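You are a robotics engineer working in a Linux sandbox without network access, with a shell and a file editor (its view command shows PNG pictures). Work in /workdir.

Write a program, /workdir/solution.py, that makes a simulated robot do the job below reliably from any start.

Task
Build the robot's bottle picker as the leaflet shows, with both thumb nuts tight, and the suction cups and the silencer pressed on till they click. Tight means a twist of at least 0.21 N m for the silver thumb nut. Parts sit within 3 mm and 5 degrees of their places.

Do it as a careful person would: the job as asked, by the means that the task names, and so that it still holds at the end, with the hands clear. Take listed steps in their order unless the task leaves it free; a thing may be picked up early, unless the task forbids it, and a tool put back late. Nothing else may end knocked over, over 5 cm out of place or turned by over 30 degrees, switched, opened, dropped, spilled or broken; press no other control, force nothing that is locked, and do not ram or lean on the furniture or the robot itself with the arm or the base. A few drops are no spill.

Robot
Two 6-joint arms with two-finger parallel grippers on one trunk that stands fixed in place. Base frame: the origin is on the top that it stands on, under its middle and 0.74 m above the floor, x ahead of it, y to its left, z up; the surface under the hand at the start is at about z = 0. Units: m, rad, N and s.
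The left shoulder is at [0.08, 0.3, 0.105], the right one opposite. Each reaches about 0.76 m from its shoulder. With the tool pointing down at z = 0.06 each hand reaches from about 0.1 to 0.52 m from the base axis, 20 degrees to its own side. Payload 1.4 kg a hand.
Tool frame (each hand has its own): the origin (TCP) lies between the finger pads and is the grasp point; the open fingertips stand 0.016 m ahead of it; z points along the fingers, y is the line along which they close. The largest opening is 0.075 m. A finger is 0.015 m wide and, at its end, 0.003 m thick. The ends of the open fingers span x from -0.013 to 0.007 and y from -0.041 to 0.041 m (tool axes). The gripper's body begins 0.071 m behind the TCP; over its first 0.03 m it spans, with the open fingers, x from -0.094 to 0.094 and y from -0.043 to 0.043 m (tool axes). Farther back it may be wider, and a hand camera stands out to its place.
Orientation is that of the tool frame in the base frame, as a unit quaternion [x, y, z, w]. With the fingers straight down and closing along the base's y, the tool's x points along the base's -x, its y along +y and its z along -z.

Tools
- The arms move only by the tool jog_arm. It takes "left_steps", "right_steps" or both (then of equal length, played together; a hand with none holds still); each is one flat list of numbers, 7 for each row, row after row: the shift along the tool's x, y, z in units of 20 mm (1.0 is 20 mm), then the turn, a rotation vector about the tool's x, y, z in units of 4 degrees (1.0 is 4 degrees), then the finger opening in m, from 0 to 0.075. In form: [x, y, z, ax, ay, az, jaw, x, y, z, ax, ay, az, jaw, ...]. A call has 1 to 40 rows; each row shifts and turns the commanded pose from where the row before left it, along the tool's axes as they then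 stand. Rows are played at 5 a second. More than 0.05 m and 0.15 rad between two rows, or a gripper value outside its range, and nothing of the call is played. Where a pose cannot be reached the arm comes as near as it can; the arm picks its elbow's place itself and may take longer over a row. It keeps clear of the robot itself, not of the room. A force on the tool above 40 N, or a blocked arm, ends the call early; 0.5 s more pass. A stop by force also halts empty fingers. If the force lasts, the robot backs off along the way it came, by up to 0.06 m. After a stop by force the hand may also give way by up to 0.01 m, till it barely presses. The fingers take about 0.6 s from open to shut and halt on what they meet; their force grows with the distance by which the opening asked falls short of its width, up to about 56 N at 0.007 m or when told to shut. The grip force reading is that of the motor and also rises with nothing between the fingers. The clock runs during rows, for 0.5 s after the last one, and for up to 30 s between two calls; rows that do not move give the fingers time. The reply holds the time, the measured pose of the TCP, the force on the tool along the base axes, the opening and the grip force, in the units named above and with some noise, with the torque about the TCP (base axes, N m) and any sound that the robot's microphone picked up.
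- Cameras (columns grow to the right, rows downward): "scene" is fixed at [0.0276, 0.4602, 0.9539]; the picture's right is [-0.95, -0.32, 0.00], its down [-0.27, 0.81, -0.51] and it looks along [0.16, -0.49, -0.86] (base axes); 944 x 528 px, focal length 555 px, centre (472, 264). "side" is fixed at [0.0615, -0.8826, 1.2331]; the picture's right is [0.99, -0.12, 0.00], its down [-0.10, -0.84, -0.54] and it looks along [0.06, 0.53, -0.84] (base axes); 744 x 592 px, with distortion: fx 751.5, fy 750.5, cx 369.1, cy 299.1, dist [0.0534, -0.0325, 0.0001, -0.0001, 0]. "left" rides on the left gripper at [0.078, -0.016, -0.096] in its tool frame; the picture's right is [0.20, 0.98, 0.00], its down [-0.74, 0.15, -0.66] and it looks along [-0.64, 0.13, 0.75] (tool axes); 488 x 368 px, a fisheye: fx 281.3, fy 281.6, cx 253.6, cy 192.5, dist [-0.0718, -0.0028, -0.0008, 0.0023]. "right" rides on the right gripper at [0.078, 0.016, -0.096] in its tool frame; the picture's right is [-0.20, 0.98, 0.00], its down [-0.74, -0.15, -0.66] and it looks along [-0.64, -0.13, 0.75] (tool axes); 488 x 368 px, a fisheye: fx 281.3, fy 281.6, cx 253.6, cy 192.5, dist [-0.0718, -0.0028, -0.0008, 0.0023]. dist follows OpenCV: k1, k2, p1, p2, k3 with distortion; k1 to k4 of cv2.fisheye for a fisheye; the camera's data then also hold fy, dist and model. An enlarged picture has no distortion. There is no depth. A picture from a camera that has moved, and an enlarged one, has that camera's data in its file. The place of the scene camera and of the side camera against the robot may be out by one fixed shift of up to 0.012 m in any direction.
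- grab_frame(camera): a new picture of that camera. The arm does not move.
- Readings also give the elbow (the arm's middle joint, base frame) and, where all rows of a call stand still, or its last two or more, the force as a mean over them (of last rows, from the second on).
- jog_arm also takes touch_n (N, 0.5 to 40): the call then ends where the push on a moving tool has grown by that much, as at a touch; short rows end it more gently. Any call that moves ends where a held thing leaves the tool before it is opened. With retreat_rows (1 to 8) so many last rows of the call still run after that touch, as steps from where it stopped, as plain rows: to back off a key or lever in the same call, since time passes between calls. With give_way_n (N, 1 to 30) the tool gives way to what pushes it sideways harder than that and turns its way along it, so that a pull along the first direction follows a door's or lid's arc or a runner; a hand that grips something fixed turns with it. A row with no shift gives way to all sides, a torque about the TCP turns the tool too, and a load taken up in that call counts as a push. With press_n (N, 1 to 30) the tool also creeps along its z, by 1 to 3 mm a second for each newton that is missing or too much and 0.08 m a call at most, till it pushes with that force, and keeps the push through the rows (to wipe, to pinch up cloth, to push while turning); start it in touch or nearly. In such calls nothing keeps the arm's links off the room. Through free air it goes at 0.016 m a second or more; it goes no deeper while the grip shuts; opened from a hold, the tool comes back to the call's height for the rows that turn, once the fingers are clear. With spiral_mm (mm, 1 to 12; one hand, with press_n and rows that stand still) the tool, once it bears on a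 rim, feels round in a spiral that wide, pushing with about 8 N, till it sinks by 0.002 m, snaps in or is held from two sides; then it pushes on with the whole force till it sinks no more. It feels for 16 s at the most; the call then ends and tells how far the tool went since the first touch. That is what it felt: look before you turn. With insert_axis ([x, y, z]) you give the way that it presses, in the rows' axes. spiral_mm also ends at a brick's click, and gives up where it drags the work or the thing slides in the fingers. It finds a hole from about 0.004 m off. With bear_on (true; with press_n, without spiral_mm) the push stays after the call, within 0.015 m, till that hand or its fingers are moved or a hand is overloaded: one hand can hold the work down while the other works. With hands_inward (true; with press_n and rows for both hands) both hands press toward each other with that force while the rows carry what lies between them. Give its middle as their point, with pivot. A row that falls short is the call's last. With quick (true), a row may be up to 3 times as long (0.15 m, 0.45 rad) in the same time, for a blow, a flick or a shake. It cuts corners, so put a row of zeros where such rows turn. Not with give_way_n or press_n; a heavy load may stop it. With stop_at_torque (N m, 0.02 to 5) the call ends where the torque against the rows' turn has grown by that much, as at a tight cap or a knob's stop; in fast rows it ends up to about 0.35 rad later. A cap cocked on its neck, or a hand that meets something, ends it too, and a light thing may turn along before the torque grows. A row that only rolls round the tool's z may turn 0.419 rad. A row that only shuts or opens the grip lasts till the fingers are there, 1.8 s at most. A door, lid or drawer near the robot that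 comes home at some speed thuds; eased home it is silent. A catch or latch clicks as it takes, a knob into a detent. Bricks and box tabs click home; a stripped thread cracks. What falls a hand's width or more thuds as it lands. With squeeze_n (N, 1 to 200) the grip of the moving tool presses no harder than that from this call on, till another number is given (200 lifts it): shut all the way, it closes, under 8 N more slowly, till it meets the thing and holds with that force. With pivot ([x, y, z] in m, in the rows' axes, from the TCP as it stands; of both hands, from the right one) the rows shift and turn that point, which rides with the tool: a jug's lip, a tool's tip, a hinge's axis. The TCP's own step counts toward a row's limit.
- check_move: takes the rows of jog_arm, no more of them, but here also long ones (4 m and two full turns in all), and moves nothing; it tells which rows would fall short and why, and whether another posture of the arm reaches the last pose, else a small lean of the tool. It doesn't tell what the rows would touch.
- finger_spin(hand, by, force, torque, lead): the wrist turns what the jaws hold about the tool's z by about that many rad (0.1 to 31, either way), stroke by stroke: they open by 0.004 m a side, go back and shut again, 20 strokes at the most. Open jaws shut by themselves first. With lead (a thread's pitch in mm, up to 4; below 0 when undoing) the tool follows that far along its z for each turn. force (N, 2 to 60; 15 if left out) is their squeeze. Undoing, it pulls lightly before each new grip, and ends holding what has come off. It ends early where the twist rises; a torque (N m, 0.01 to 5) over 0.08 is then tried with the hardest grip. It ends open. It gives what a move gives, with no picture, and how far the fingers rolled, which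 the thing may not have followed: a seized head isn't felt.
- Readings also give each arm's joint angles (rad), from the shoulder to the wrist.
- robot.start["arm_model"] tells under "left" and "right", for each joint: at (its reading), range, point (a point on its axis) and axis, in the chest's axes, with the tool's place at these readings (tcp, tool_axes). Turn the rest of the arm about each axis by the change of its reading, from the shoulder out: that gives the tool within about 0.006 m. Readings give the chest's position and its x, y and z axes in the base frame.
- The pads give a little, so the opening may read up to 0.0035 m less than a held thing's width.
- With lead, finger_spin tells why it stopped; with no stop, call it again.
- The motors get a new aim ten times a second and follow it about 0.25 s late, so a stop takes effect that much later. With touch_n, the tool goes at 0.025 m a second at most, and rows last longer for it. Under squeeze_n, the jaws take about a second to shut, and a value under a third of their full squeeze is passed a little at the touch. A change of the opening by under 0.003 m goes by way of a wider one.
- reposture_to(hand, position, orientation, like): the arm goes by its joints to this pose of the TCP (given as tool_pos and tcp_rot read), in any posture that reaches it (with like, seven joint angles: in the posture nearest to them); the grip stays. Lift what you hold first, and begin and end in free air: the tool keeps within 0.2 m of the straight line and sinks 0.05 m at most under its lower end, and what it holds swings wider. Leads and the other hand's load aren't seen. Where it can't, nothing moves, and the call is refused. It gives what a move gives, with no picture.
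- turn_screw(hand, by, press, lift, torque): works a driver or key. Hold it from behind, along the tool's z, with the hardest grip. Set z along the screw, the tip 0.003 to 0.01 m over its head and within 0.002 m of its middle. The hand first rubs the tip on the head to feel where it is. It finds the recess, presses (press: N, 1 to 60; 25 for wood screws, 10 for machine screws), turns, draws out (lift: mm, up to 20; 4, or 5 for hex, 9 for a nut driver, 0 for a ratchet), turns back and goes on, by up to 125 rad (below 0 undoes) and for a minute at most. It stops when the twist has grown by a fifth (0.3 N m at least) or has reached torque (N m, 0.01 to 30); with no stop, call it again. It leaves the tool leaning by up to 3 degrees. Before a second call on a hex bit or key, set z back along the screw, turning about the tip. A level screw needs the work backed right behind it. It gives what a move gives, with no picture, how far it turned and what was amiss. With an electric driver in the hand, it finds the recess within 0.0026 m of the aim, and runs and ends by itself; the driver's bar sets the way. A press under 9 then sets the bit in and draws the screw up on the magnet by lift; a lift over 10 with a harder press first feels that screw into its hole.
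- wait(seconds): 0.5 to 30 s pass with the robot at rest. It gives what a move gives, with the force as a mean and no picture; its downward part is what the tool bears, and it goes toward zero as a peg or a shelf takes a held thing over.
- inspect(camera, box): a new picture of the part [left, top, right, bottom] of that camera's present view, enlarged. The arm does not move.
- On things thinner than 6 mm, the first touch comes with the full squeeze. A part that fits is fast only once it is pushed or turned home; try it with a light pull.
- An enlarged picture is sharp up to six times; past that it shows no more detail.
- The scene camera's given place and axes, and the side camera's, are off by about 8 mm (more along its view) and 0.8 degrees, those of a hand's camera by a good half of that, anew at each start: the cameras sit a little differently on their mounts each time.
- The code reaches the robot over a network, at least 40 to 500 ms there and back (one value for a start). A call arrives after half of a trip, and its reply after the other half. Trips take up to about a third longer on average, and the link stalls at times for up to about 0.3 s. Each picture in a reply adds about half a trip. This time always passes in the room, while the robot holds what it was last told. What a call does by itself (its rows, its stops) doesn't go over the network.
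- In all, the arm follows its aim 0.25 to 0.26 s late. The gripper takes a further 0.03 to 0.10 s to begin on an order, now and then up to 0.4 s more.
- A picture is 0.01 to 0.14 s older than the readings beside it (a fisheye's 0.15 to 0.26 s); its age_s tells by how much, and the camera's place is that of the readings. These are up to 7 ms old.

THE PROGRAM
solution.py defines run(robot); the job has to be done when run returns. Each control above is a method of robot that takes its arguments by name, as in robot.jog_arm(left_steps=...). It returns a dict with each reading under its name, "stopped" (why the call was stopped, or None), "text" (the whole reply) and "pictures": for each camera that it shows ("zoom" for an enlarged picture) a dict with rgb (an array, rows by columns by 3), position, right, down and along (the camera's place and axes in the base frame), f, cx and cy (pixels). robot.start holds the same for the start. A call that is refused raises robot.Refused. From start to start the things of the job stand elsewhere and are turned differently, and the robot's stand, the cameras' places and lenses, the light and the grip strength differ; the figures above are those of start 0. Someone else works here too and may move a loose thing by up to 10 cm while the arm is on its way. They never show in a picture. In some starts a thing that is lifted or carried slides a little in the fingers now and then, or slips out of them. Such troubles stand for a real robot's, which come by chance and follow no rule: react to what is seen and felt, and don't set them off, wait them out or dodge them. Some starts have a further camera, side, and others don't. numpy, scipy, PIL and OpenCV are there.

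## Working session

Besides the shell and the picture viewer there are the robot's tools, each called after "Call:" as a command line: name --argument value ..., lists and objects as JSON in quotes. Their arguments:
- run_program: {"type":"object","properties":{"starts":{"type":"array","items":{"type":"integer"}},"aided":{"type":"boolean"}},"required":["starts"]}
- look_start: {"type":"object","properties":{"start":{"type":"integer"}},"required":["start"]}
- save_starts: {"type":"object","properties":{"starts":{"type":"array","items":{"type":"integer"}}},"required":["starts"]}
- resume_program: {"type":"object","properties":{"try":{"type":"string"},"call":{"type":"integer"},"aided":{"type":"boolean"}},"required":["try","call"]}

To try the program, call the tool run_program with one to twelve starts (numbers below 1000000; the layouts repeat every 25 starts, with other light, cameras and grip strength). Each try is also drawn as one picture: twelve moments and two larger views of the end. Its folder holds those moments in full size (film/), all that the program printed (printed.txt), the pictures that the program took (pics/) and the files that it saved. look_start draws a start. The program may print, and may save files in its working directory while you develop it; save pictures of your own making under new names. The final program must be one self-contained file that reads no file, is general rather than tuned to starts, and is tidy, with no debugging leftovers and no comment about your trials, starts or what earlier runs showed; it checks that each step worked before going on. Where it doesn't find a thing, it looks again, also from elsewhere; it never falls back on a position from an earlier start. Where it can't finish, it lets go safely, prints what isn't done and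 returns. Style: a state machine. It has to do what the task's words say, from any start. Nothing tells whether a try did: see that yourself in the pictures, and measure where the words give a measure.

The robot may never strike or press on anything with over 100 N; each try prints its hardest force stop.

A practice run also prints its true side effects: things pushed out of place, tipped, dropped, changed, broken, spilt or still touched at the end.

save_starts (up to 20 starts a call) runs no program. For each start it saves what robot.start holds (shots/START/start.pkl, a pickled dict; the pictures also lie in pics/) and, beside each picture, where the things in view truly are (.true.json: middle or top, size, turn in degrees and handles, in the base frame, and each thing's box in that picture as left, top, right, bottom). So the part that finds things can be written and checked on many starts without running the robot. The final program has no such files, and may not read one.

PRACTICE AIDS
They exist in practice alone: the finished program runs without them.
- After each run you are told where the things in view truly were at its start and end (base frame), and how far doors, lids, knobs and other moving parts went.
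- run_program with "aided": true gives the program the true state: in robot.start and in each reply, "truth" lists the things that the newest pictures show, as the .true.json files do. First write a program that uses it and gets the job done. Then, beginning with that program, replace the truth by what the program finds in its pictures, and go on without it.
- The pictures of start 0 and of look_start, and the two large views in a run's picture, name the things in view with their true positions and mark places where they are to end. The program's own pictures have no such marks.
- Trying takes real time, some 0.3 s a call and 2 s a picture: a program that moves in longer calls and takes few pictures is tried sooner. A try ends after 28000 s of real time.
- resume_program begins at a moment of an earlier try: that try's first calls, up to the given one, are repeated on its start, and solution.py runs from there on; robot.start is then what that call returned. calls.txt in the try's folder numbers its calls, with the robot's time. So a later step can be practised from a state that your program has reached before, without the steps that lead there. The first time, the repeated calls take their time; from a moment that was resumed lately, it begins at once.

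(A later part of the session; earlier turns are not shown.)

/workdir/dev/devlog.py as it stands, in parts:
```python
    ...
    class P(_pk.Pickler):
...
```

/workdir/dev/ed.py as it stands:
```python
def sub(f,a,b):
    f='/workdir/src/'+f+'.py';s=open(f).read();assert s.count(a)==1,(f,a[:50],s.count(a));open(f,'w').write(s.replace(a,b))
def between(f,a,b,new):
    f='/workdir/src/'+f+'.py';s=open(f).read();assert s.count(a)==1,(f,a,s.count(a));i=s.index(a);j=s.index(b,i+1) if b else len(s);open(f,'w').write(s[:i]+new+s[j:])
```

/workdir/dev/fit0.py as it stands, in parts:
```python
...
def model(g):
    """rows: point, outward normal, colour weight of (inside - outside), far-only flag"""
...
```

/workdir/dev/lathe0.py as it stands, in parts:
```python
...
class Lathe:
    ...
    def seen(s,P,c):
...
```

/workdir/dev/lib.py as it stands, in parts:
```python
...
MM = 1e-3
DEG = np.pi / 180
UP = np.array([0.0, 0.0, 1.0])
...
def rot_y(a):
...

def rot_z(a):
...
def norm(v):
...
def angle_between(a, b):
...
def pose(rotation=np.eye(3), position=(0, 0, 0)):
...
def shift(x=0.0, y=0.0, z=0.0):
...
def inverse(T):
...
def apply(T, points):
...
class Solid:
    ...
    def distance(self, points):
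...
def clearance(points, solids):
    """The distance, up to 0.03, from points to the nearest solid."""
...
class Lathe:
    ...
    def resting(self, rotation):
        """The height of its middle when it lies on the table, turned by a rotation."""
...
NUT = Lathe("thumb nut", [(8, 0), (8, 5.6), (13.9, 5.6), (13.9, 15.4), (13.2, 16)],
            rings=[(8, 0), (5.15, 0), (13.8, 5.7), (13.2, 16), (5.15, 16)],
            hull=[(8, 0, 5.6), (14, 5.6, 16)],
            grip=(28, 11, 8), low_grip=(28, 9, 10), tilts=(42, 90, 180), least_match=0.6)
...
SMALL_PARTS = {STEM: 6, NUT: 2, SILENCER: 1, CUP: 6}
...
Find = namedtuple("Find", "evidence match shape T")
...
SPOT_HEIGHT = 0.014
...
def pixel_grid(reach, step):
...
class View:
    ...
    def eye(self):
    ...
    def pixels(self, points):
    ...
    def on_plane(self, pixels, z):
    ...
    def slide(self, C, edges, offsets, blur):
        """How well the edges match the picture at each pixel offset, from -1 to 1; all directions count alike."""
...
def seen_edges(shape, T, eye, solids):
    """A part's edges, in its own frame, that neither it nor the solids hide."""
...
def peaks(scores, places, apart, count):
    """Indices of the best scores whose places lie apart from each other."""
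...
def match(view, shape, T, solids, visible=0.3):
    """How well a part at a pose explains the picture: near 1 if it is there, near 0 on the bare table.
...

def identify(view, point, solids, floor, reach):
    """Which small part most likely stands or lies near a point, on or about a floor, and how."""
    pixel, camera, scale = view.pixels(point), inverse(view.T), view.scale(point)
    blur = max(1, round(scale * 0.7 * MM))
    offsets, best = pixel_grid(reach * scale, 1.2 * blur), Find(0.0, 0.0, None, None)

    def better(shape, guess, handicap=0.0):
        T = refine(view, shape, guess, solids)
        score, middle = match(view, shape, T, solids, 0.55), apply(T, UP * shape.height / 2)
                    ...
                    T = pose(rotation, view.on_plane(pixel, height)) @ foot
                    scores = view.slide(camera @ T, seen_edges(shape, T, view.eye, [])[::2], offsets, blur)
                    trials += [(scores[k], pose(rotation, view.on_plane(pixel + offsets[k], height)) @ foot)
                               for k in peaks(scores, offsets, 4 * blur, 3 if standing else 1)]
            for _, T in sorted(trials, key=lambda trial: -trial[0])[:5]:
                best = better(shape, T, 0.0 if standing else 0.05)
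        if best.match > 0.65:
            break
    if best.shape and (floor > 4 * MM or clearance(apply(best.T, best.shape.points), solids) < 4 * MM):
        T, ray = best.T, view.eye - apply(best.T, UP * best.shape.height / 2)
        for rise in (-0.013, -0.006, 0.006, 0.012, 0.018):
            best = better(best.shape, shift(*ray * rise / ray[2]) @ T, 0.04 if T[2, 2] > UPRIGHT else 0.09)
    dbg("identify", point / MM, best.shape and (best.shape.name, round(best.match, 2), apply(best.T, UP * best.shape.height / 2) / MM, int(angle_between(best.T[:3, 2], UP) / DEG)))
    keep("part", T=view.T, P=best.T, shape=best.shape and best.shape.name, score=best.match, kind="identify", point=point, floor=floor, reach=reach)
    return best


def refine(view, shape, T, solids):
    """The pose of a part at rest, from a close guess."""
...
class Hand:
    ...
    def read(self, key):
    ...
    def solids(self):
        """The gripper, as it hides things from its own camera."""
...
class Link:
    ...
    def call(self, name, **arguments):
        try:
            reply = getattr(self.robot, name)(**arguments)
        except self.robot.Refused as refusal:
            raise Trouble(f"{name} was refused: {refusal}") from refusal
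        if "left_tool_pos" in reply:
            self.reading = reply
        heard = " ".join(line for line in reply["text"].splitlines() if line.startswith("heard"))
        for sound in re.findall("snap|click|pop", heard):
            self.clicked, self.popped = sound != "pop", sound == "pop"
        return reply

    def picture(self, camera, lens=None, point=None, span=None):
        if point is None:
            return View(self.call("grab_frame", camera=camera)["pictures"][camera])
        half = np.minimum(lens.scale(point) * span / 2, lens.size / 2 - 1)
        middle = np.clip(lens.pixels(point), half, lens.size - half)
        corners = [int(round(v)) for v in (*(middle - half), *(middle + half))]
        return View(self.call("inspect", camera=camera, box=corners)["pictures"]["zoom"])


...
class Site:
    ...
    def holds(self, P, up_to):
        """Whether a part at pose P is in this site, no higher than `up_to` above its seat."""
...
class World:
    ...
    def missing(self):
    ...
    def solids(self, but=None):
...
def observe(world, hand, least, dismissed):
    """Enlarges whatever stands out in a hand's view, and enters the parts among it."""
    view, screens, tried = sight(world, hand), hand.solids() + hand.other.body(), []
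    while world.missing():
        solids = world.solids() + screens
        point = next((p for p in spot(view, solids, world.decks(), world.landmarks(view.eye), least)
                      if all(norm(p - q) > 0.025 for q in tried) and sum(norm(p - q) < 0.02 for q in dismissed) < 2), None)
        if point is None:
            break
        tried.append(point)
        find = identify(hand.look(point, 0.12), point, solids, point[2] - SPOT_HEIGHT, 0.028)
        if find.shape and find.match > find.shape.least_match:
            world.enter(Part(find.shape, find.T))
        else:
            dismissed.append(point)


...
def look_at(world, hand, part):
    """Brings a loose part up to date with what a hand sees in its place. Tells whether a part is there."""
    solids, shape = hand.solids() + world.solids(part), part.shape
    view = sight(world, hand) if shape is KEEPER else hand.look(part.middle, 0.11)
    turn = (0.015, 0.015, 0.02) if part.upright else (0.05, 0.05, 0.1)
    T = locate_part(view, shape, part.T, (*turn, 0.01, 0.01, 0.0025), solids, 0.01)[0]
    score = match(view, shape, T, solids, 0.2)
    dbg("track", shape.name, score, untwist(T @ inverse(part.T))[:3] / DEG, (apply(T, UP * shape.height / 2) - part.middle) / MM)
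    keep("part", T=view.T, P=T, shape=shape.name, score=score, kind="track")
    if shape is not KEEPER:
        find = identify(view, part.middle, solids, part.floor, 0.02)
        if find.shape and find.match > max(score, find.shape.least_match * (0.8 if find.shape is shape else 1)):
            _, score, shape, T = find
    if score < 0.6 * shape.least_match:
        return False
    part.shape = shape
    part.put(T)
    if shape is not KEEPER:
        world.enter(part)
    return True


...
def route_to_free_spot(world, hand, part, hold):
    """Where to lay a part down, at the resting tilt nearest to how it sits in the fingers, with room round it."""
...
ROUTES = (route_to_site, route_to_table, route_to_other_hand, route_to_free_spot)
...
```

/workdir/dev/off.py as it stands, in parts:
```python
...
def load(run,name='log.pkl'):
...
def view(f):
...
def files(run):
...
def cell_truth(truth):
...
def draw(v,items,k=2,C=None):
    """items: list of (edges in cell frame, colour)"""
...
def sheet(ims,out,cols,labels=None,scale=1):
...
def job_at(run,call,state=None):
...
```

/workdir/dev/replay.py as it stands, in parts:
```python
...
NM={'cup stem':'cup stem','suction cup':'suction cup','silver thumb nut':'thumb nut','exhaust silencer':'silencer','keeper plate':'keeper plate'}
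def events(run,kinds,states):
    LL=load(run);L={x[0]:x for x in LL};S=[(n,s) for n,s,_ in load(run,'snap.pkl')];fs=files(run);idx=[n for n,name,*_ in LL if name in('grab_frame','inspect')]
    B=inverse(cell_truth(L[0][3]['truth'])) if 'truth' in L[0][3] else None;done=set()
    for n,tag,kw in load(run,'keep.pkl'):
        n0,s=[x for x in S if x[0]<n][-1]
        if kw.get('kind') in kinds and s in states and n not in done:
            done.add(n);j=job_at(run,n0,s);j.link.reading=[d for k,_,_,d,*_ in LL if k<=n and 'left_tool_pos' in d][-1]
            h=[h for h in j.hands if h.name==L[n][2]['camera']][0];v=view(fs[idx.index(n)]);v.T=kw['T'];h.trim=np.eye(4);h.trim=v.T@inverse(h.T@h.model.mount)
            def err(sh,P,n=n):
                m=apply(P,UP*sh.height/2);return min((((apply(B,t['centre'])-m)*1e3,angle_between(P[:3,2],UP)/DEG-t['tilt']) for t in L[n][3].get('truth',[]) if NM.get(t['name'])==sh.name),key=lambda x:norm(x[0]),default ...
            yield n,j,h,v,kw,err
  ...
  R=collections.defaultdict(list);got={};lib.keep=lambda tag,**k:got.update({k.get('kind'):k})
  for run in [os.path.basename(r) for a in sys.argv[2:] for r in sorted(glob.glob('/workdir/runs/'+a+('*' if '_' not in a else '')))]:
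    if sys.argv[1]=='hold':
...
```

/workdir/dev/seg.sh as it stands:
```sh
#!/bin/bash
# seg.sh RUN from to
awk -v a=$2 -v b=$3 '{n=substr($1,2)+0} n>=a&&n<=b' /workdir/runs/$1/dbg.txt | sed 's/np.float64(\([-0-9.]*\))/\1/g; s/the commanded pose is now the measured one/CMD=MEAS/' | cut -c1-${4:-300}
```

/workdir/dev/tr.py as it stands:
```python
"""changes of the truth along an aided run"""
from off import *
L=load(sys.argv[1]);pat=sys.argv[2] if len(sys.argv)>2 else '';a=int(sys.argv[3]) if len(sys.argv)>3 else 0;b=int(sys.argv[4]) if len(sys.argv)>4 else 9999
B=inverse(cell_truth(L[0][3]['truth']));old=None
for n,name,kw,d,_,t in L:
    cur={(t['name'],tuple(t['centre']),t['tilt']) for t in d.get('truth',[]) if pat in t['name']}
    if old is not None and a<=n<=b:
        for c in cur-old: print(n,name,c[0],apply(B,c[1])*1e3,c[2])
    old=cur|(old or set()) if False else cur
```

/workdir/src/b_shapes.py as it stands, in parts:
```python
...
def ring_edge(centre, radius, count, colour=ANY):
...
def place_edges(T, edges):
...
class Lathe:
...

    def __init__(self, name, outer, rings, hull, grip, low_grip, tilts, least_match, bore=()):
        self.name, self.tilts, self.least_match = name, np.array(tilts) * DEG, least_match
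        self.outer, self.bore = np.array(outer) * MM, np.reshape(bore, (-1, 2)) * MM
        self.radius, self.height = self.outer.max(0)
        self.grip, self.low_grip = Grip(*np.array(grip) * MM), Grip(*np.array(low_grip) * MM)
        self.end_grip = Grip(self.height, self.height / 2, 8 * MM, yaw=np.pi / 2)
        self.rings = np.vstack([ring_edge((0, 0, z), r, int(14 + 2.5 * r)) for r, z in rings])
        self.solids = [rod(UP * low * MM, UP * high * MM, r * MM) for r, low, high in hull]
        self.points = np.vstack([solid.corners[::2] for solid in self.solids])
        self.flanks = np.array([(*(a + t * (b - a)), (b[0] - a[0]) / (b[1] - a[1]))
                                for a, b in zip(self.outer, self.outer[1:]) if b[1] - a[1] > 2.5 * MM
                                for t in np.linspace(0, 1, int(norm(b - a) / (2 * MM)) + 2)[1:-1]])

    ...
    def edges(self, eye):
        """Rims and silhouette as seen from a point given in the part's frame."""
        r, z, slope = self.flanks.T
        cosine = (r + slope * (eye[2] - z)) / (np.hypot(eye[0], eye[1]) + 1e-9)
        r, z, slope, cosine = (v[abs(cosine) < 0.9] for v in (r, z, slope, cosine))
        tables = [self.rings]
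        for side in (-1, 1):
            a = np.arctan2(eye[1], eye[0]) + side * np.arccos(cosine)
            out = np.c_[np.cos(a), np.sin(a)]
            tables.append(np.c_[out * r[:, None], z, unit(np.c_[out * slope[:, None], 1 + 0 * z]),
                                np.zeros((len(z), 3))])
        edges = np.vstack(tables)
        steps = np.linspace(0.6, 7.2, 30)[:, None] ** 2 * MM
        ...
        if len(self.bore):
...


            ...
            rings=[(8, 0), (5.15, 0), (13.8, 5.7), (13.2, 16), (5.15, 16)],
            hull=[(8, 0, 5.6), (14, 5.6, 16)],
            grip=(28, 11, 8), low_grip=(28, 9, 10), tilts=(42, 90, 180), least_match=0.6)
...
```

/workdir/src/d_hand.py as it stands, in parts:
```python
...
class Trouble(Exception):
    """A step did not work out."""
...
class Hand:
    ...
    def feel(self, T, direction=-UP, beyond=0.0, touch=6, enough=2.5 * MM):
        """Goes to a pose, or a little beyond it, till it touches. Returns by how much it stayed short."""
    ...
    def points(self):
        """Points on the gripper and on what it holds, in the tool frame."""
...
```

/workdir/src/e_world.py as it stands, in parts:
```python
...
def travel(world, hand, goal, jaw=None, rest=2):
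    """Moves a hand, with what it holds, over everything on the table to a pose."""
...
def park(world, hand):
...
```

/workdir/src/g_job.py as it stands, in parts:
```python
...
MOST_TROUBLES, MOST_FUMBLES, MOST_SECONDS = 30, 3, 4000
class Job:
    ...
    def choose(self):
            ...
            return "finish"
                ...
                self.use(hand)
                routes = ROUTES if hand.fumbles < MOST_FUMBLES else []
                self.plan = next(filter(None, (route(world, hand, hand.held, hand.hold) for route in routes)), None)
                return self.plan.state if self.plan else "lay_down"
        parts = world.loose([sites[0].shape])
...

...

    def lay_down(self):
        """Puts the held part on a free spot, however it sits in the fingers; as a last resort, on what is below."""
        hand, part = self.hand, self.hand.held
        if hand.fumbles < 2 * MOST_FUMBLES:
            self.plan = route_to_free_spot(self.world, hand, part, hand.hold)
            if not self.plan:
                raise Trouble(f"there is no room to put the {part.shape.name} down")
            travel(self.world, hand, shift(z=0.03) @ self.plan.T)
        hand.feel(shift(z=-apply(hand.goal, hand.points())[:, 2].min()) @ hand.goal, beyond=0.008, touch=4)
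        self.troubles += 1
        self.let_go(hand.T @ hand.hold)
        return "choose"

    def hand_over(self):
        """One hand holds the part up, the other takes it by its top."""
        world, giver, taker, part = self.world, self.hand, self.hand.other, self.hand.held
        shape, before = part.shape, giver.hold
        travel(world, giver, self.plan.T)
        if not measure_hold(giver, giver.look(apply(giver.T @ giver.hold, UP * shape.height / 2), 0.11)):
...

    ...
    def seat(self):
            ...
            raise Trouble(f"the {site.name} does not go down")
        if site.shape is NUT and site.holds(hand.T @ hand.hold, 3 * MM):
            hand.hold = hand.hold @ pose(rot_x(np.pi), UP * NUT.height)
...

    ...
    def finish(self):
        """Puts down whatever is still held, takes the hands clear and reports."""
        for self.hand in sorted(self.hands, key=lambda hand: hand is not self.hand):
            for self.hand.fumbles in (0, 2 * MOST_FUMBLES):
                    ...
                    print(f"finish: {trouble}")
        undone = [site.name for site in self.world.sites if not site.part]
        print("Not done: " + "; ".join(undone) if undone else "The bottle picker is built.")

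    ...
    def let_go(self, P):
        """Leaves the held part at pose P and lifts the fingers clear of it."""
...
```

```bash
cd /workdir && grep -h -B1 "STATE screw" runs/01[46]*/dbg.txt runs/020*/dbg.txt | grep feel | sed 's/[][]/ /g' | awk '{print $5}' | sort -n | tr '\n' ' '; python3 - <<'E'
exec(open('/workdir/dev/ed.py').read())
sub('g_job','site.shape is NUT and site.holds(hand.T @ hand.hold, 3 * MM):','site.shape is NUT and (hand.T @ hand.hold - site.T)[2, 3] < 2 * MM:')
between('c_vision','def identify(','    if best.shape and (floor > 4','''def identify(view, point, solids, floor, reach, fallen=()):
    """Which small part most likely stands or lies near a point, on or about a floor, and how.

    Shapes that have fallen may also lean on something, at any tilt.
    """
    pixel, camera, scale = view.pixels(point), inverse(view.T), view.scale(point)
    blur = max(1, round(scale * 0.7 * MM))
    offsets, best = pixel_grid(reach * scale, 1.2 * blur), Find(0.0, 0.0, None, None)

    def guesses(shape, tilts, count):
        trials, foot = [], shift(z=-shape.height / 2)
        for tilt in tilts:
            yaws = np.arange(0, 360 if 0 < tilt < 3 else 1, 6 if shape.height > 0.04 else 15) * DEG
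            for rotation in (rot_z(yaw) @ rot_y(tilt) for yaw in yaws):
                height = floor + shape.resting(rotation)
                T = pose(rotation, view.on_plane(pixel, height)) @ foot
                scores = view.slide(camera @ T, seen_edges(shape, T, view.eye, [])[::2], offsets, blur)
                trials += [(scores[k], pose(rotation, view.on_plane(pixel + offsets[k], height)) @ foot)
                           for k in peaks(scores, offsets, 4 * blur, 1 if len(yaws) > 1 else 3)]
        return [T for _, T in sorted(trials, key=lambda trial: -trial[0])[:count]]

    def better(shape, guess, handicap):
        T = refine(view, shape, guess, solids)
        score, middle = match(view, shape, T, solids, 0.55), apply(T, UP * shape.height / 2)
        evidence = (score - handicap - 0.25) * len(seen_edges(shape, T, view.eye, solids)) ** 0.5
        possible = middle[2] > shape.resting(T) - 5 * MM and all(solid.distance(middle) > 0 for solid in solids)
        return Find(evidence, score, shape, T) if possible and evidence > best.evidence else best

    standing = [(shape, [0], 3, 0.0) for shape in SMALL_PARTS] + [(NUT, [np.pi], 3, 0.0)]
    lying = [(shape, shape.tilts, 5, 0.05) for shape in SMALL_PARTS]
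    leaning = [(shape, np.arange(20, 161, 20) * DEG, 12, 0.07) for shape in fallen if clearance(point[None], solids) < 0.03]
    for postures in (standing, lying, leaning):
        for shape, tilts, count, handicap in postures:
            for T in guesses(shape, tilts, count):
                best = better(shape, T, handicap)
        if best.match > 0.65 and best.match > best.shape.least_match:
            break
''')
sub('e_world','point[2] - SPOT_HEIGHT, 0.028)','point[2] - SPOT_HEIGHT, 0.028, world.missing())')
sub('e_world','identify(view, part.middle, solids, part.floor, 0.02)','identify(view, part.middle, solids, part.floor, 0.02, [shape])')
E
cat > dev/idev.py <<'E'
"""idev.py runs...: replays identify on logged pictures, against the truth"""
from replay import *
import lib
N=collections.Counter();tt=0
for run in [os.path.basename(r) for a in sys.argv[1:] for r in sorted(glob.glob('/workdir/runs/'+a+('*' if '_' not in a else '')))]:
    LL=load(run);L={x[0]:x for x in LL};fs=files(run);idx=[n for n,name,*_ in LL if name in('grab_frame','inspect')];S=[(n,s) for n,s,_ in load(run,'snap.pkl')];B=inverse(cell_truth(L[0][3]['truth']));last=None;seen=[]
    for n,tag,kw in load(run,'keep.pkl'):
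        if kw.get('kind')!='identify' or n>900:continue
        n0,s=[x for x in S if x[0]<n][-1];SHP={x.name:x for x in SMALL_PARTS};osh=SHP.get(kw['shape'])
        if osh and osh is not NUT and kw['score']>.7:continue
        if sum(norm(kw['point']-p)<.012 for p in seen)>2:continue
        seen.append(kw['point'])
        if last!=(n0,s):j=job_at(run,n0,s);last=n0,s
        j.link.reading=[d for k,_,_,d,*_ in LL if k<=n and 'left_tool_pos' in d][-1]
        h=[h for h in j.hands if h.name==L[n][2]['camera']][0];v=view(fs[idx.index(n)]);v.T=kw['T'];h.trim=np.eye(4);h.trim=v.T@inverse(h.T@h.model.mount)
        so=j.world.solids(j.plan.part if s=='fetch' else None)+h.solids();t=time.time()
        f=identify(v,kw['point'],so,kw['floor'],kw['reach'],[j.plan.part.shape] if s=='fetch' else j.world.missing());tt+=time.time()-t
        def verdict(sh,m,P):
            if not sh or m<sh.least_match:
                return 'miss' if any(t['name'] in NM and 'keeper' not in t['name'] and norm((apply(B,t['centre'])-kw['point'])[:2])<.025 and t['centre'][2]<.05 for t in L[n][3]['truth']) else 'none'
            e=min(((norm(apply(B,t['centre'])-apply(P,UP*sh.height/2)),abs(angle_between(P[:3,2],UP)/DEG-t['tilt'])) for t in L[n][3]['truth'] if NM.get(t['name'])==sh.name),default=(9,0))
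            return 'right' if e[0]<.013 and e[1]<15 else 'WRONGPOSE' if e[0]<.025 else 'FALSE'
        a,b=verdict(osh,kw['score'],kw['P']),verdict(f.shape,f.match,f.T);N[a,b]+=1
        if a!=b or b.isupper():print(run[4:],n,s,a,kw['shape'],'%.2f'%kw['score'],'->',b,f.shape and (f.shape.name,'%.2f'%f.match,(apply(f.T,UP*f.shape.height/2)*1e3).round(),round(angle_between(f.T[:3,2],UP)/DEG)),flush=True)
print(dict(N),'%.1f s each'%(tt/sum(N.values())))
E
cd dev; python3 build.py lib; export OMP_NUM_THREADS=1 OPENBLAS_NUM_THREADS=1; (python3 idev.py 020_start5{0,1,3,4} 016_start{25,27,29,3,30,32} > /tmp/a.txt 2>&1 &) ; python3 idev.py 020_start{55,56,57,58,60,61}  016_start{34,35,36,6,8,9} > /tmp/b.txt 2>&1; sleep 5; cat /tmp/a.txt /tmp/b.txt | sed 's/array//'
```

```text
-4.23 -3.15 -2.81 -2.48 -2.36 -2.32 -2.21 -2.02 -1.95 -1.93 -1.87 -1.81 -1.79 -1.75 -1.72 -1.7 -1.58 -1.54 -1.5 -1.41 -1.37 -1.28 -1.09 -1.02 -0.94 -0.85 -0.73 -0.53 2.65 3.25 3.4 6.02 6.22 6.28 6.28 6.52 6.56 6.61 6.68 6.76 6.78 6.78 6.83 6.87 6.87 6.88 6.92 6.94 6.95 6.98 7.01 7.01 7.02 7.07 7.07 7.14 7.15 7.18 7.29 7.31 7.4 
Still running in the background as job /tmp/bash_jobs.1000/015335973039 (pid 8053).
```

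```bash
cd /workdir && grep -B1 "STATE screw" runs/01[46]*/dbg.txt runs/020*/dbg.txt | grep feel | sed 's/[][]/ /g' | awk '$6<5{print $1,$2,$6}' | grep -v start58; cat /tmp/a.txt /tmp/b.txt | sed 's/array//'
```

```text
runs/014_start1/dbg.txt- 184 -0.85
runs/014_start1/dbg.txt- 261 -2.02
runs/014_start10/dbg.txt- 210 -1.41
runs/014_start10/dbg.txt- 291 -1.75
runs/014_start11/dbg.txt- 178 -1.09
runs/014_start11/dbg.txt- 272 -2.48
runs/014_start2/dbg.txt- 259 -1.72
runs/014_start2/dbg.txt- 334 -1.37
runs/014_start3/dbg.txt- 429 -1.87
runs/014_start3/dbg.txt- 502 -1.02
runs/014_start5/dbg.txt- 186 -1.58
runs/014_start5/dbg.txt- 278 -0.94
runs/014_start6/dbg.txt- 255 -2.81
runs/014_start6/dbg.txt- 336 -1.95
runs/014_start7/dbg.txt- 195 -1.79
runs/014_start7/dbg.txt- 270 -1.5
runs/014_start8/dbg.txt- 229 -1.54
runs/014_start8/dbg.txt- 297 -2.32
runs/014_start9/dbg.txt- 198 -1.7
start50 459 search none silencer 0.51 -> FALSE ('cup stem', '0.50', ([42., 63., 25.]), 42)
start51 54 search none cup stem 0.46 -> FALSE ('cup stem', '0.50', ([-205., -443.,   14.]), 70)
start51 441 search miss silencer 0.40 -> FALSE ('cup stem', '0.60', ([ 60., 119.,  39.]), 145)
start51 550 search none thumb nut 0.48 -> FALSE ('cup stem', '0.54', ([ 49., -75.,  30.]), 147)
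start51 624 search FALSE thumb nut 0.67 -> FALSE ('thumb nut', '0.67', ([ -12., -459.,    6.]), 31)
start51 667 search none thumb nut 0.44 -> FALSE ('cup stem', '0.54', ([-125.,  364.,   46.]), 159)
start51 812 search right thumb nut 0.68 -> miss ('cup stem', '0.35', ([ 72., 139.,  23.]), 131)
start51 832 search right thumb nut 0.66 -> WRONGPOSE ('thumb nut', '0.63', ([  95., -188.,   20.]), 36)
start53 64 search none None 0.00 -> right ('suction cup', '0.92', ([-192., -351.,   13.]), 1)
start53 72 search none silencer 0.45 -> right ('suction cup', '0.89', ([  57., -157.,   11.]), 0)
start53 267 search miss thumb nut 0.51 -> FALSE ('cup stem', '0.49', ([-265.,  285.,   37.]), 170)
start54 220 search miss silencer 0.50 -> right ('cup stem', '0.71', ([-75., -71.,  20.]), 134)
start54 228 search none thumb nut 0.45 -> FALSE ('cup stem', '0.51', ([ -38., -355.,   17.]), 135)
start55 524 search right cup stem 0.60 -> FALSE ('cup stem', '0.70', ([ 96., 165.,  17.]), 130)
start57 66 search none thumb nut 0.52 -> FALSE ('silencer', '0.62', ([45., 61., 27.]), 120)
start57 225 search miss thumb nut 0.45 -> right ('cup stem', '0.68', ([-33., 110.,  16.]), 67)
start57 414 search none silencer 0.48 -> FALSE ('cup stem', '0.58', ([-104.,  295.,   25.]), 147)
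start57 424 search miss cup stem 0.47 -> FALSE ('cup stem', '0.60', ([-35., 141.,  13.]), 125)
start57 430 search none cup stem 0.32 -> FALSE ('cup stem', '0.50', ([107.,  53.,  41.]), 135)
start57 475 search right thumb nut 0.77 -> miss ('thumb nut', '0.52', ([112.,  27.,  18.]), 47)
start57 483 search right thumb nut 0.66 -> miss ('cup stem', '0.38', ([  60., -283.,   25.]), 134)
start57 511 search FALSE thumb nut 0.63 -> none ('thumb nut', '0.45', ([-176.,  -68.,    6.]), 176)
start57 696 search none thumb nut 0.44 -> FALSE ('cup stem', '0.56', ([-40., 140.,  18.]), 119)
start57 807 search right thumb nut 0.83 -> FALSE ('cup stem', '0.49', ([103.,  24.,  35.]), 149)
start57 818 search right thumb nut 0.69 -> none ('thumb nut', '0.45', ([  65., -295.,   17.]), 36)
start58 61 search none None 0.00 -> right ('suction cup', '0.86', ([125.,  32.,  13.]), 0)
start58 92 search WRONGPOSE cup stem 0.51 -> WRONGPOSE ('cup stem', '0.51', ([-91., 429.,  25.]), 1)
```

```bash
cd /workdir && cat /tmp/a.txt /tmp/b.txt | sed 's/array//; s/  */ /g' | grep -vE "^start5[0137] " | awk '!(/none.*FALSE .{3}up stem/ && /0\.(4|5[0-7])/)' | cut -c1-400
```

```text
start54 220 search miss silencer 0.50 -> right ('cup stem', '0.71', ([-75., -71., 20.]), 134)
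start54 303 search right thumb nut 0.72 -> miss ('thumb nut', '0.53', ([ 4., -310., 22.]), 34)
start54 304 search right thumb nut 0.65 -> miss ('thumb nut', '0.50', ([105., 96., 20.]), 40)
start3 71 search none None 0.00 -> right ('suction cup', '0.91', ([ 109., -501., 12.]), 0)
{('right', 'right'): 76, ('none', 'none'): 93, ('none', 'FALSE'): 5, ('miss', 'miss'): 14, ('miss', 'FALSE'): 2, ('FALSE', 'FALSE'): 1, ('right', 'miss'): 3, ('right', 'WRONGPOSE'): 1, ('none', 'right'): 3, ('miss', 'right'): 1} 4.2 s each
start55 524 search right cup stem 0.60 -> FALSE ('cup stem', '0.70', ([ 96., 165., 17.]), 130)
start58 61 search none None 0.00 -> right ('suction cup', '0.86', ([125., 32., 13.]), 0)
start58 92 search WRONGPOSE cup stem 0.51 -> WRONGPOSE ('cup stem', '0.51', ([-91., 429., 25.]), 1)
start58 378 search FALSE cup stem 0.58 -> FALSE ('cup stem', '0.57', ([ -91., -189., 28.]), 3)
start58 481 search WRONGPOSE thumb nut 0.63 -> FALSE ('cup stem', '0.60', ([ -8., -263., 54.]), 144)
start58 482 search none None 0.00 -> WRONGPOSE ('thumb nut', '0.62', ([ -2., -247., 22.]), 25)
start58 498 search right thumb nut 0.84 -> FALSE ('cup stem', '0.64', ([ 10., -210., 54.]), 142)
start58 518 search right thumb nut 0.74 -> miss ('thumb nut', '0.54', ([ -11., -242., 24.]), 28)
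start58 525 search WRONGPOSE thumb nut 0.63 -> FALSE ('cup stem', '0.57', ([ -2., -241., 21.]), 136)
start58 542 search right thumb nut 0.88 -> FALSE ('cup stem', '0.63', ([-178., 353., 39.]), 168)
start58 643 search WRONGPOSE thumb nut 0.69 -> WRONGPOSE ('thumb nut', '0.69', ([-54., 223., 6.]), 1)
start58 645 fetch WRONGPOSE thumb nut 0.66 -> WRONGPOSE ('thumb nut', '0.66', ([-56., 225., 4.]), 0)
start58 870 fetch WRONGPOSE thumb nut 0.65 -> WRONGPOSE ('thumb nut', '0.64', ([ -3., 173., 67.]), 26)
start60 48 search none silencer 0.44 -> FALSE ('silencer', '0.64', ([-81., 400., 24.]), 58)
start60 67 search right cup stem 0.49 -> FALSE ('cup stem', '0.68', ([-37., 426., 21.]), 144)
start60 167 search FALSE cup stem 0.58 -> right ('cup stem', '0.67', ([-10., -50., 53.]), 98)
start35 45 search none None 0.00 -> right ('suction cup', '0.92', ([ -14., -422., 12.]), 0)
{('right', 'right'): 106, ('none', 'none'): 124, ('miss', 'miss'): 17, ('right', 'FALSE'): 5, ('none', 'FALSE'): 7, ('miss', 'right'): 1, ('miss', 'FALSE'): 1, ('right', 'miss'): 3, ('FALSE', 'none'): 1, ('right', 'none'): 1, ('none', 'right'): 2, ('WRONGPOSE', 'WRONGPOSE'): 4, ('FALSE', 'FALSE'): 1, ('WRONGPOSE', 'FALSE'): 2, ('none', 'WRONGPOSE'): 1, ('FALSE', 'right'): 1} 4.1 s each
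```

```bash
cd /workdir/dev && python3 show.py 4 0.55 020_start58 643 645 651 481 020_start55 524 020_start60 67 020_start58 92 378; python3 tr.py 020_start58 nut 620 646 | head -5
```

```text
627 jog_arm silver thumb nut [-189.  348.    8.] 0
628 jog_arm silver thumb nut [-55. 225.   8.] 180
```

View /workdir/pics/m1.png

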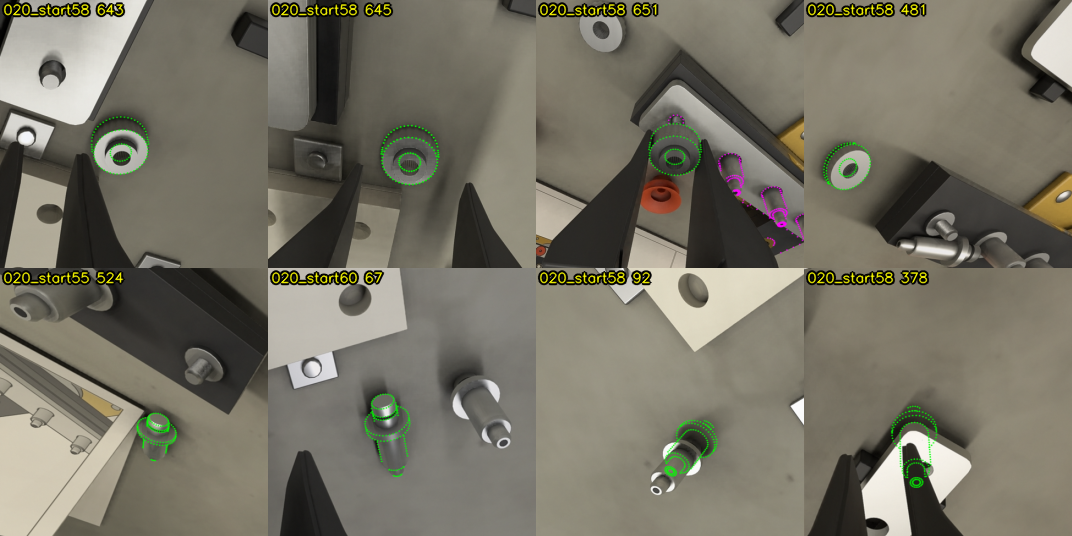

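```bash
cd /workdir/dev && cat > t19.py <<'E'
from replay import *
run='020_start58';LL=load(run);fs=files(run);idx=[n for n,name,*_ in LL if name in('grab_frame','inspect')];ims=[]
for n,tag,kw in load(run,'keep.pkl'):
    if n in(643,645) and kw.get('kind')=='identify':
        v=view(fs[idx.index(n)]);v.T=kw['T'];m=apply(kw['P'],UP*.011);best=None
        for dz in(0,):
            c=v.on_plane(v.pixels(m),.005+dz);T=pose(rot_y(np.pi),c)@shift(z=-.011);T=refine(v,NUT,T,[]);e=seen_edges(NUT,T,v.eye,[])
            print(n,match(v,NUT,T,[]),len(e),apply(T,UP*.008)*1e3,angle_between(T[:3,2],UP)/DEG,'| upright',kw['score'],len(seen_edges(NUT,kw['P'],v.eye,[])))
        u=v.pixels(m).astype(int)*4
        for it in([],[(place_edges(T,e),(0,255,0))]):ims.append(draw(v,it,4)[u[1]-300:u[1]+340,u[0]-300:u[0]+300])
sheet(ims,'/workdir/pics/m1.png',4,None,.45)
E
python3 t19.py
```

```text
643 0.7837357177734375 120 [-59.25 231.64  -1.78] 179.56931473153227 | upright 0.6866600399925595 104
645 0.68664794921875 120 [-56.26 229.67   2.98] 177.77176761997893 | upright 0.6621972199912384 102
```

View /workdir/pics/m1.png

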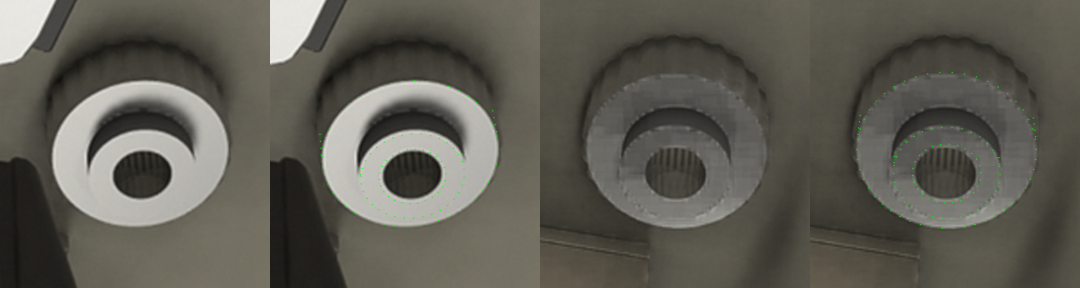

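```bash
cd /workdir && python3 - <<'E'
exec(open('/workdir/dev/ed.py').read())
sub('b_shapes','least_match, bore=()):','least_match, bore=(), rings_from_below=None):')
sub('b_shapes','''        self.rings = np.vstack([ring_edge((0, 0, z), r, int(14 + 2.5 * r)) for r, z in rings])
''','''        self.rings, self.rings_from_below = (np.vstack([ring_edge((0, 0, z), r, int(14 + 2.5 * r)) for r, z in table])
                                             for table in (rings, rings_from_below or rings))
''')
sub('b_shapes','tables = [self.rings]','tables = [self.rings if eye[2] > 0 else self.rings_from_below]')
sub('b_shapes','''            hull=[(8, 0, 5.6), (14, 5.6, 16)],''','''            rings_from_below=[(8, 0), (5.15, 0), (8, 5.6), (13.2, 5.6), (13.8, 15.9)],
            hull=[(8, 0, 5.6), (14, 5.6, 16)],''')
between('c_vision','    def better(shape, guess, handicap):','    if best.shape and (floor > 4','''    def better(shape, guess, handicap, least=0.0):
        T = refine(view, shape, guess, solids)
        score, middle = match(view, shape, T, solids, 0.55), apply(T, UP * shape.height / 2)
        evidence = (score - handicap - 0.25) * len(seen_edges(shape, T, view.eye, solids)) ** 0.5
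        possible = middle[2] > shape.resting(T) - 5 * MM and all(solid.distance(middle) > 0 for solid in solids)
        propped = not least or score > least and abs(clearance(apply(T, shape.points), solids)) < 5 * MM
        return Find(evidence, score, shape, T) if possible and propped and evidence > best.evidence else best

    standing = [(shape, [0]) for shape in SMALL_PARTS] + [(NUT, [np.pi])]
    for shape, tilts in standing:
        for T in guesses(shape, tilts, 3):
            best = better(shape, T, 0.0)
    for shape in SMALL_PARTS if best.match < 0.65 else []:
        for T in guesses(shape, shape.tilts, 5):
            best = better(shape, T, 0.05)
    unexplained = not best.shape or best.match < best.shape.least_match
    for shape in fallen if unexplained and clearance(point[None], solids) < 0.03 else []:
        for T in guesses(shape, np.arange(20, 161, 20) * DEG, 12):
            best = better(shape, T, 0.07, max(0.63, shape.least_match + 0.05))
''')
E
cd dev; python3 build.py lib; python3 t19.py; sed -i 's/so=j.world.solids(j.plan.part if s==.fetch. else None)+h.solids();t=time.time()/j.world.parts=[p for p in j.world.parts if not(s=="search" and j.searches==2 and p in j.world.loose(SMALL_PARTS))];so=j.world.solids(j.plan.part if s=="fetch" else None)+h.solids();t=time.time()/' idev.py; export OMP_NUM_THREADS=1 OPENBLAS_NUM_THREADS=1; (python3 idev.py 020_start5{0,1,3,4} 016_start{25,27,29,3,30,32} > /tmp/a.txt 2>&1 &) ; (python3 idev.py 020_start{55,56,57,58,60,61}  016_start{34,35,36,6,8,9} > /tmp/b.txt 2>&1 &)
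```

```text
643 0.7384362423058712 160 [-55.17 224.7    9.49] 179.69361242299175 | upright 0.6866600399925595 104
645 0.6653930570450297 158 [-55.66 225.73   9.17] 178.92976883258063 | upright 0.6621972199912384 102
```

```bash
cd /workdir && python3 - <<'E'
exec(open('/workdir/dev/ed.py').read())
between('g_job','    def lay_down(self):','    def hand_over','''    def lay_down(self):
        """Puts the held part on a free spot, however it sits in the fingers."""
        hand, part = self.hand, self.hand.held
        self.plan = route_to_free_spot(self.world, hand, part, hand.hold)
        if not self.plan:
            raise Trouble(f"there is no room to put the {part.shape.name} down")
        travel(self.world, hand, shift(z=0.03) @ self.plan.T)
        return self.put_down()

    def put_down(self):
        """Lowers the held part onto whatever is below it."""
        hand = self.hand
        hand.feel(shift(z=-apply(hand.goal, hand.points())[:, 2].min()) @ hand.goal, beyond=0.008, touch=4)
        self.troubles += 1
        self.let_go(hand.T @ hand.hold)
        return "choose"

''')
sub('g_job','''                routes = ROUTES if hand.fumbles < MOST_FUMBLES else []
                self.plan = next(filter(None, (route(world, hand, hand.held, hand.hold) for route in routes)), None)
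''','''                if hand.fumbles >= MOST_FUMBLES:
                    return "lay_down" if hand.fumbles < 2 * MOST_FUMBLES else "put_down"
                self.plan = next(filter(None, (route(world, hand, hand.held, hand.hold) for route in ROUTES)), None)
''')
between('g_job','''        for self.hand in sorted(self.hands''','''        undone = ''','''        for hand in sorted(self.hands, key=lambda hand: hand is not self.hand):
            self.hand = hand
            for release in (self.lay_down, self.put_down):
                if hand.held:
                    with contextlib.suppress(Trouble):
                        release()
            with contextlib.suppress(Trouble):
                park(self.world, hand)
''')
E
sleep 540; cat /tmp/a.txt /tmp/b.txt | wc -l
```

```text
20
```

```bash
while pgrep -f idev.py >/dev/null; do sleep 10; done; cat /tmp/a.txt /tmp/b.txt | sed 's/array//; s/  */ /g'
```

```text
start51 54 search none cup stem 0.46 -> FALSE ('cup stem', '0.50', ([-205., -443., 14.]), 70)
start51 624 search FALSE thumb nut 0.67 -> FALSE ('thumb nut', '0.67', ([ -12., -459., 6.]), 31)
start51 840 search none None 0.00 -> right ('suction cup', '0.92', ([ 97., -442., 11.]), 0)
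start51 869 search none None 0.00 -> right ('suction cup', '0.90', ([-221., -461., 12.]), 0)
start53 64 search none None 0.00 -> right ('suction cup', '0.92', ([-192., -351., 13.]), 1)
start53 72 search none silencer 0.45 -> right ('suction cup', '0.89', ([ 57., -157., 11.]), 0)
start54 220 search miss silencer 0.50 -> right ('cup stem', '0.71', ([-75., -71., 20.]), 134)
start54 306 search none None 0.00 -> right ('suction cup', '0.90', ([ -32., -258., 11.]), 0)
start54 310 search none None 0.00 -> right ('suction cup', '0.91', ([ -56., -393., 12.]), 0)
start54 356 search none None 0.00 -> right ('suction cup', '0.90', ([ 22., -456., 12.]), 0)
start54 368 search none silencer 0.39 -> right ('suction cup', '0.89', ([ 99., -237., 11.]), 0)
start3 71 search none None 0.00 -> right ('suction cup', '0.91', ([ 109., -501., 12.]), 0)
{('right', 'right'): 80, ('none', 'none'): 91, ('miss', 'miss'): 16, ('none', 'FALSE'): 1, ('FALSE', 'FALSE'): 1, ('none', 'right'): 9, ('miss', 'right'): 1} 3.4 s each
start57 225 search miss thumb nut 0.45 -> right ('cup stem', '0.68', ([-33., 110., 16.]), 67)
start57 491 search none thumb nut 0.34 -> right ('suction cup', '0.85', ([ 1., -343., 12.]), 0)
start57 503 search none suction cup 0.49 -> right ('suction cup', '0.90', ([ 1., -342., 12.]), 0)
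start57 511 search FALSE thumb nut 0.63 -> right ('suction cup', '0.86', ([-197., -74., 13.]), 0)
start57 515 search none None 0.00 -> right ('suction cup', '0.91', ([-200., -330., 13.]), 0)
start57 522 search none None 0.00 -> right ('suction cup', '0.92', ([ 1., -451., 12.]), 0)
start57 849 search none None 0.00 -> right ('suction cup', '0.91', ([ 1., -449., 12.]), 1)
start57 856 search none None 0.00 -> right ('suction cup', '0.92', ([ 1., -450., 12.]), 0)
start58 61 search none None 0.00 -> right ('suction cup', '0.86', ([125., 32., 13.]), 0)
start58 92 search WRONGPOSE cup stem 0.51 -> WRONGPOSE ('cup stem', '0.51', ([-91., 429., 25.]), 1)
start58 378 search FALSE cup stem 0.58 -> FALSE ('cup stem', '0.57', ([ -91., -189., 28.]), 3)
start58 481 search WRONGPOSE thumb nut 0.63 -> WRONGPOSE ('thumb nut', '0.63', ([ -2., -247., 22.]), 23)
start58 482 search none None 0.00 -> WRONGPOSE ('thumb nut', '0.62', ([ -2., -247., 22.]), 25)
start58 498 search right thumb nut 0.84 -> miss ('thumb nut', '0.45', ([ 1., -236., 17.]), 178)
start58 525 search WRONGPOSE thumb nut 0.63 -> right ('thumb nut', '0.79', ([ -0., -238., 8.]), 12)
start58 532 search none suction cup 0.39 -> right ('suction cup', '0.87', ([ 120., -260., 11.]), 0)
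start58 643 search WRONGPOSE thumb nut 0.69 -> right ('thumb nut', '0.74', ([-55., 225., 9.]), 179)
start58 645 fetch WRONGPOSE thumb nut 0.66 -> right ('thumb nut', '0.67', ([-56., 226., 9.]), 179)
start58 860 fetch right thumb nut 0.60 -> none ('silencer', '0.48', ([ -4., 196., 86.]), 172)
start58 870 fetch WRONGPOSE thumb nut 0.65 -> WRONGPOSE ('thumb nut', '0.65', ([ -3., 173., 67.]), 26)
start60 167 search FALSE cup stem 0.58 -> FALSE ('cup stem', '0.58', ([ -1., -15., 46.]), 99)
start35 45 search none None 0.00 -> right ('suction cup', '0.92', ([ -14., -422., 12.]), 0)
{('right', 'right'): 113, ('none', 'none'): 124, ('miss', 'miss'): 18, ('miss', 'right'): 1, ('none', 'right'): 9, ('FALSE', 'right'): 1, ('WRONGPOSE', 'WRONGPOSE'): 3, ('FALSE', 'FALSE'): 2, ('none', 'WRONGPOSE'): 1, ('right', 'miss'): 1, ('WRONGPOSE', 'right'): 3, ('right', 'none'): 1} 3.1 s each
```

```bash
cd /workdir/dev && python3 - <<'E'
from off import *
for run,n,c in(('020_start58',481,(-2,-247)),('020_start51',624,(-12,-459))):
    L=load(run);B=inverse(cell_truth(L[0][3]['truth']))
    print([(t['name'],apply(B,t['centre'])*1e3,t['tilt']) for t in L[n][3]['truth'] if norm(apply(B,t['centre'])[:2]*1e3-c)<60])
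E
../dev/seg.sh 020_start58 478 530 140 | grep -E "identify|track|STATE|TROUBLE|sight" | grep -v choose| head -24; python3 show.py 4 0.55 020_start58 481 498 525 020_start51 624
```

```text
[('silver thumb nut', array([   0., -239.,    8.]), 0)]
[('suction cup', array([ -20., -476.,   14.]), 0)]
[479] sight right 365 0.78 [-0.2  -0.98  1.   -0.4  -0.01  0.45]
[480] identify [  89.07 -147.67   14.  ] ('suction cup', 0.43, array([  84.6 , -134.82,   27.34]), 81)
[481] identify [ -10.62 -205.51   14.  ] ('thumb nut', 0.63, array([  -1.87, -246.57,   21.51]), 23)
[482] identify [  14.87 -204.49   14.  ] None
[485] sight left 942 0.84 [ 0.43 -1.02  0.62  0.03  0.35  0.3 ]
[486] identify [37.7  54.85 21.2 ] ('silencer', 0.57, array([46.97, 88.59, 36.28]), 169)
[488] sight left 454 0.78 [-1.39  0.36 -0.04  0.44 -0.25 -0.13]
[489] identify [-20.8  199.45  14.  ] ('thumb nut', 0.33, array([-14.11, 185.77,  12.73]), 42)
[490] identify [-118.86  332.37   28.7 ] ('thumb nut', 0.44, array([-119.07,  360.68,   19.69]), 44)
[492] sight left 428 0.92 [-4.22  3.05 -0.05 -0.41 -0.9   0.4 ]
[494] sight left 598 0.85 [ 1.62  3.76 -2.96 -0.16  0.25  0.33]
[496] sight left 419 0.9 [-1.14  1.76  0.19 -0.64  0.67 -0.08]
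[497] identify [  11.07 -148.49   58.7 ] ('silencer', 0.56, array([  10.08, -116.26,   90.22]), 5)
[498] identify [   2.89 -227.82   14.  ] ('thumb nut', 0.84, array([   0.12, -238.55,    8.06]), 0)
[499] identify [ 121.7  -230.56   14.  ] None
[501] sight left 868 0.8 [ 0.53  0.53  3.56  0.12  0.88 -0.02]
[502] identify [ 12.43 205.5   14.  ] ('silencer', 0.36, array([-13.14, 226.03,  15.1 ]), 89)
[503] identify [-103.64  207.01   14.  ] ('silencer', 0.41, array([-92.42, 204.9 ,  23.64]), 2)
[505] sight left 229 0.85 [-1.08 -0.11  0.44  0.63  0.04 -0.5 ]
[506] identify [-120.74  331.05   28.7 ] ('thumb nut', 0.5, array([-120.08,  337.59,   27.33]), 45)
[508] sight left 945 0.86 [ 1.17  0.86  2.52 -0.02  0.    0.43]
[511] sight right 0 0.0 [0. 0. 0. 0. 0. 0.]
[511] STATE search right 1285.8
[513] sight right 389 0.81 [-0.19  3.77  0.13  0.33 -0.17  0.37]
```

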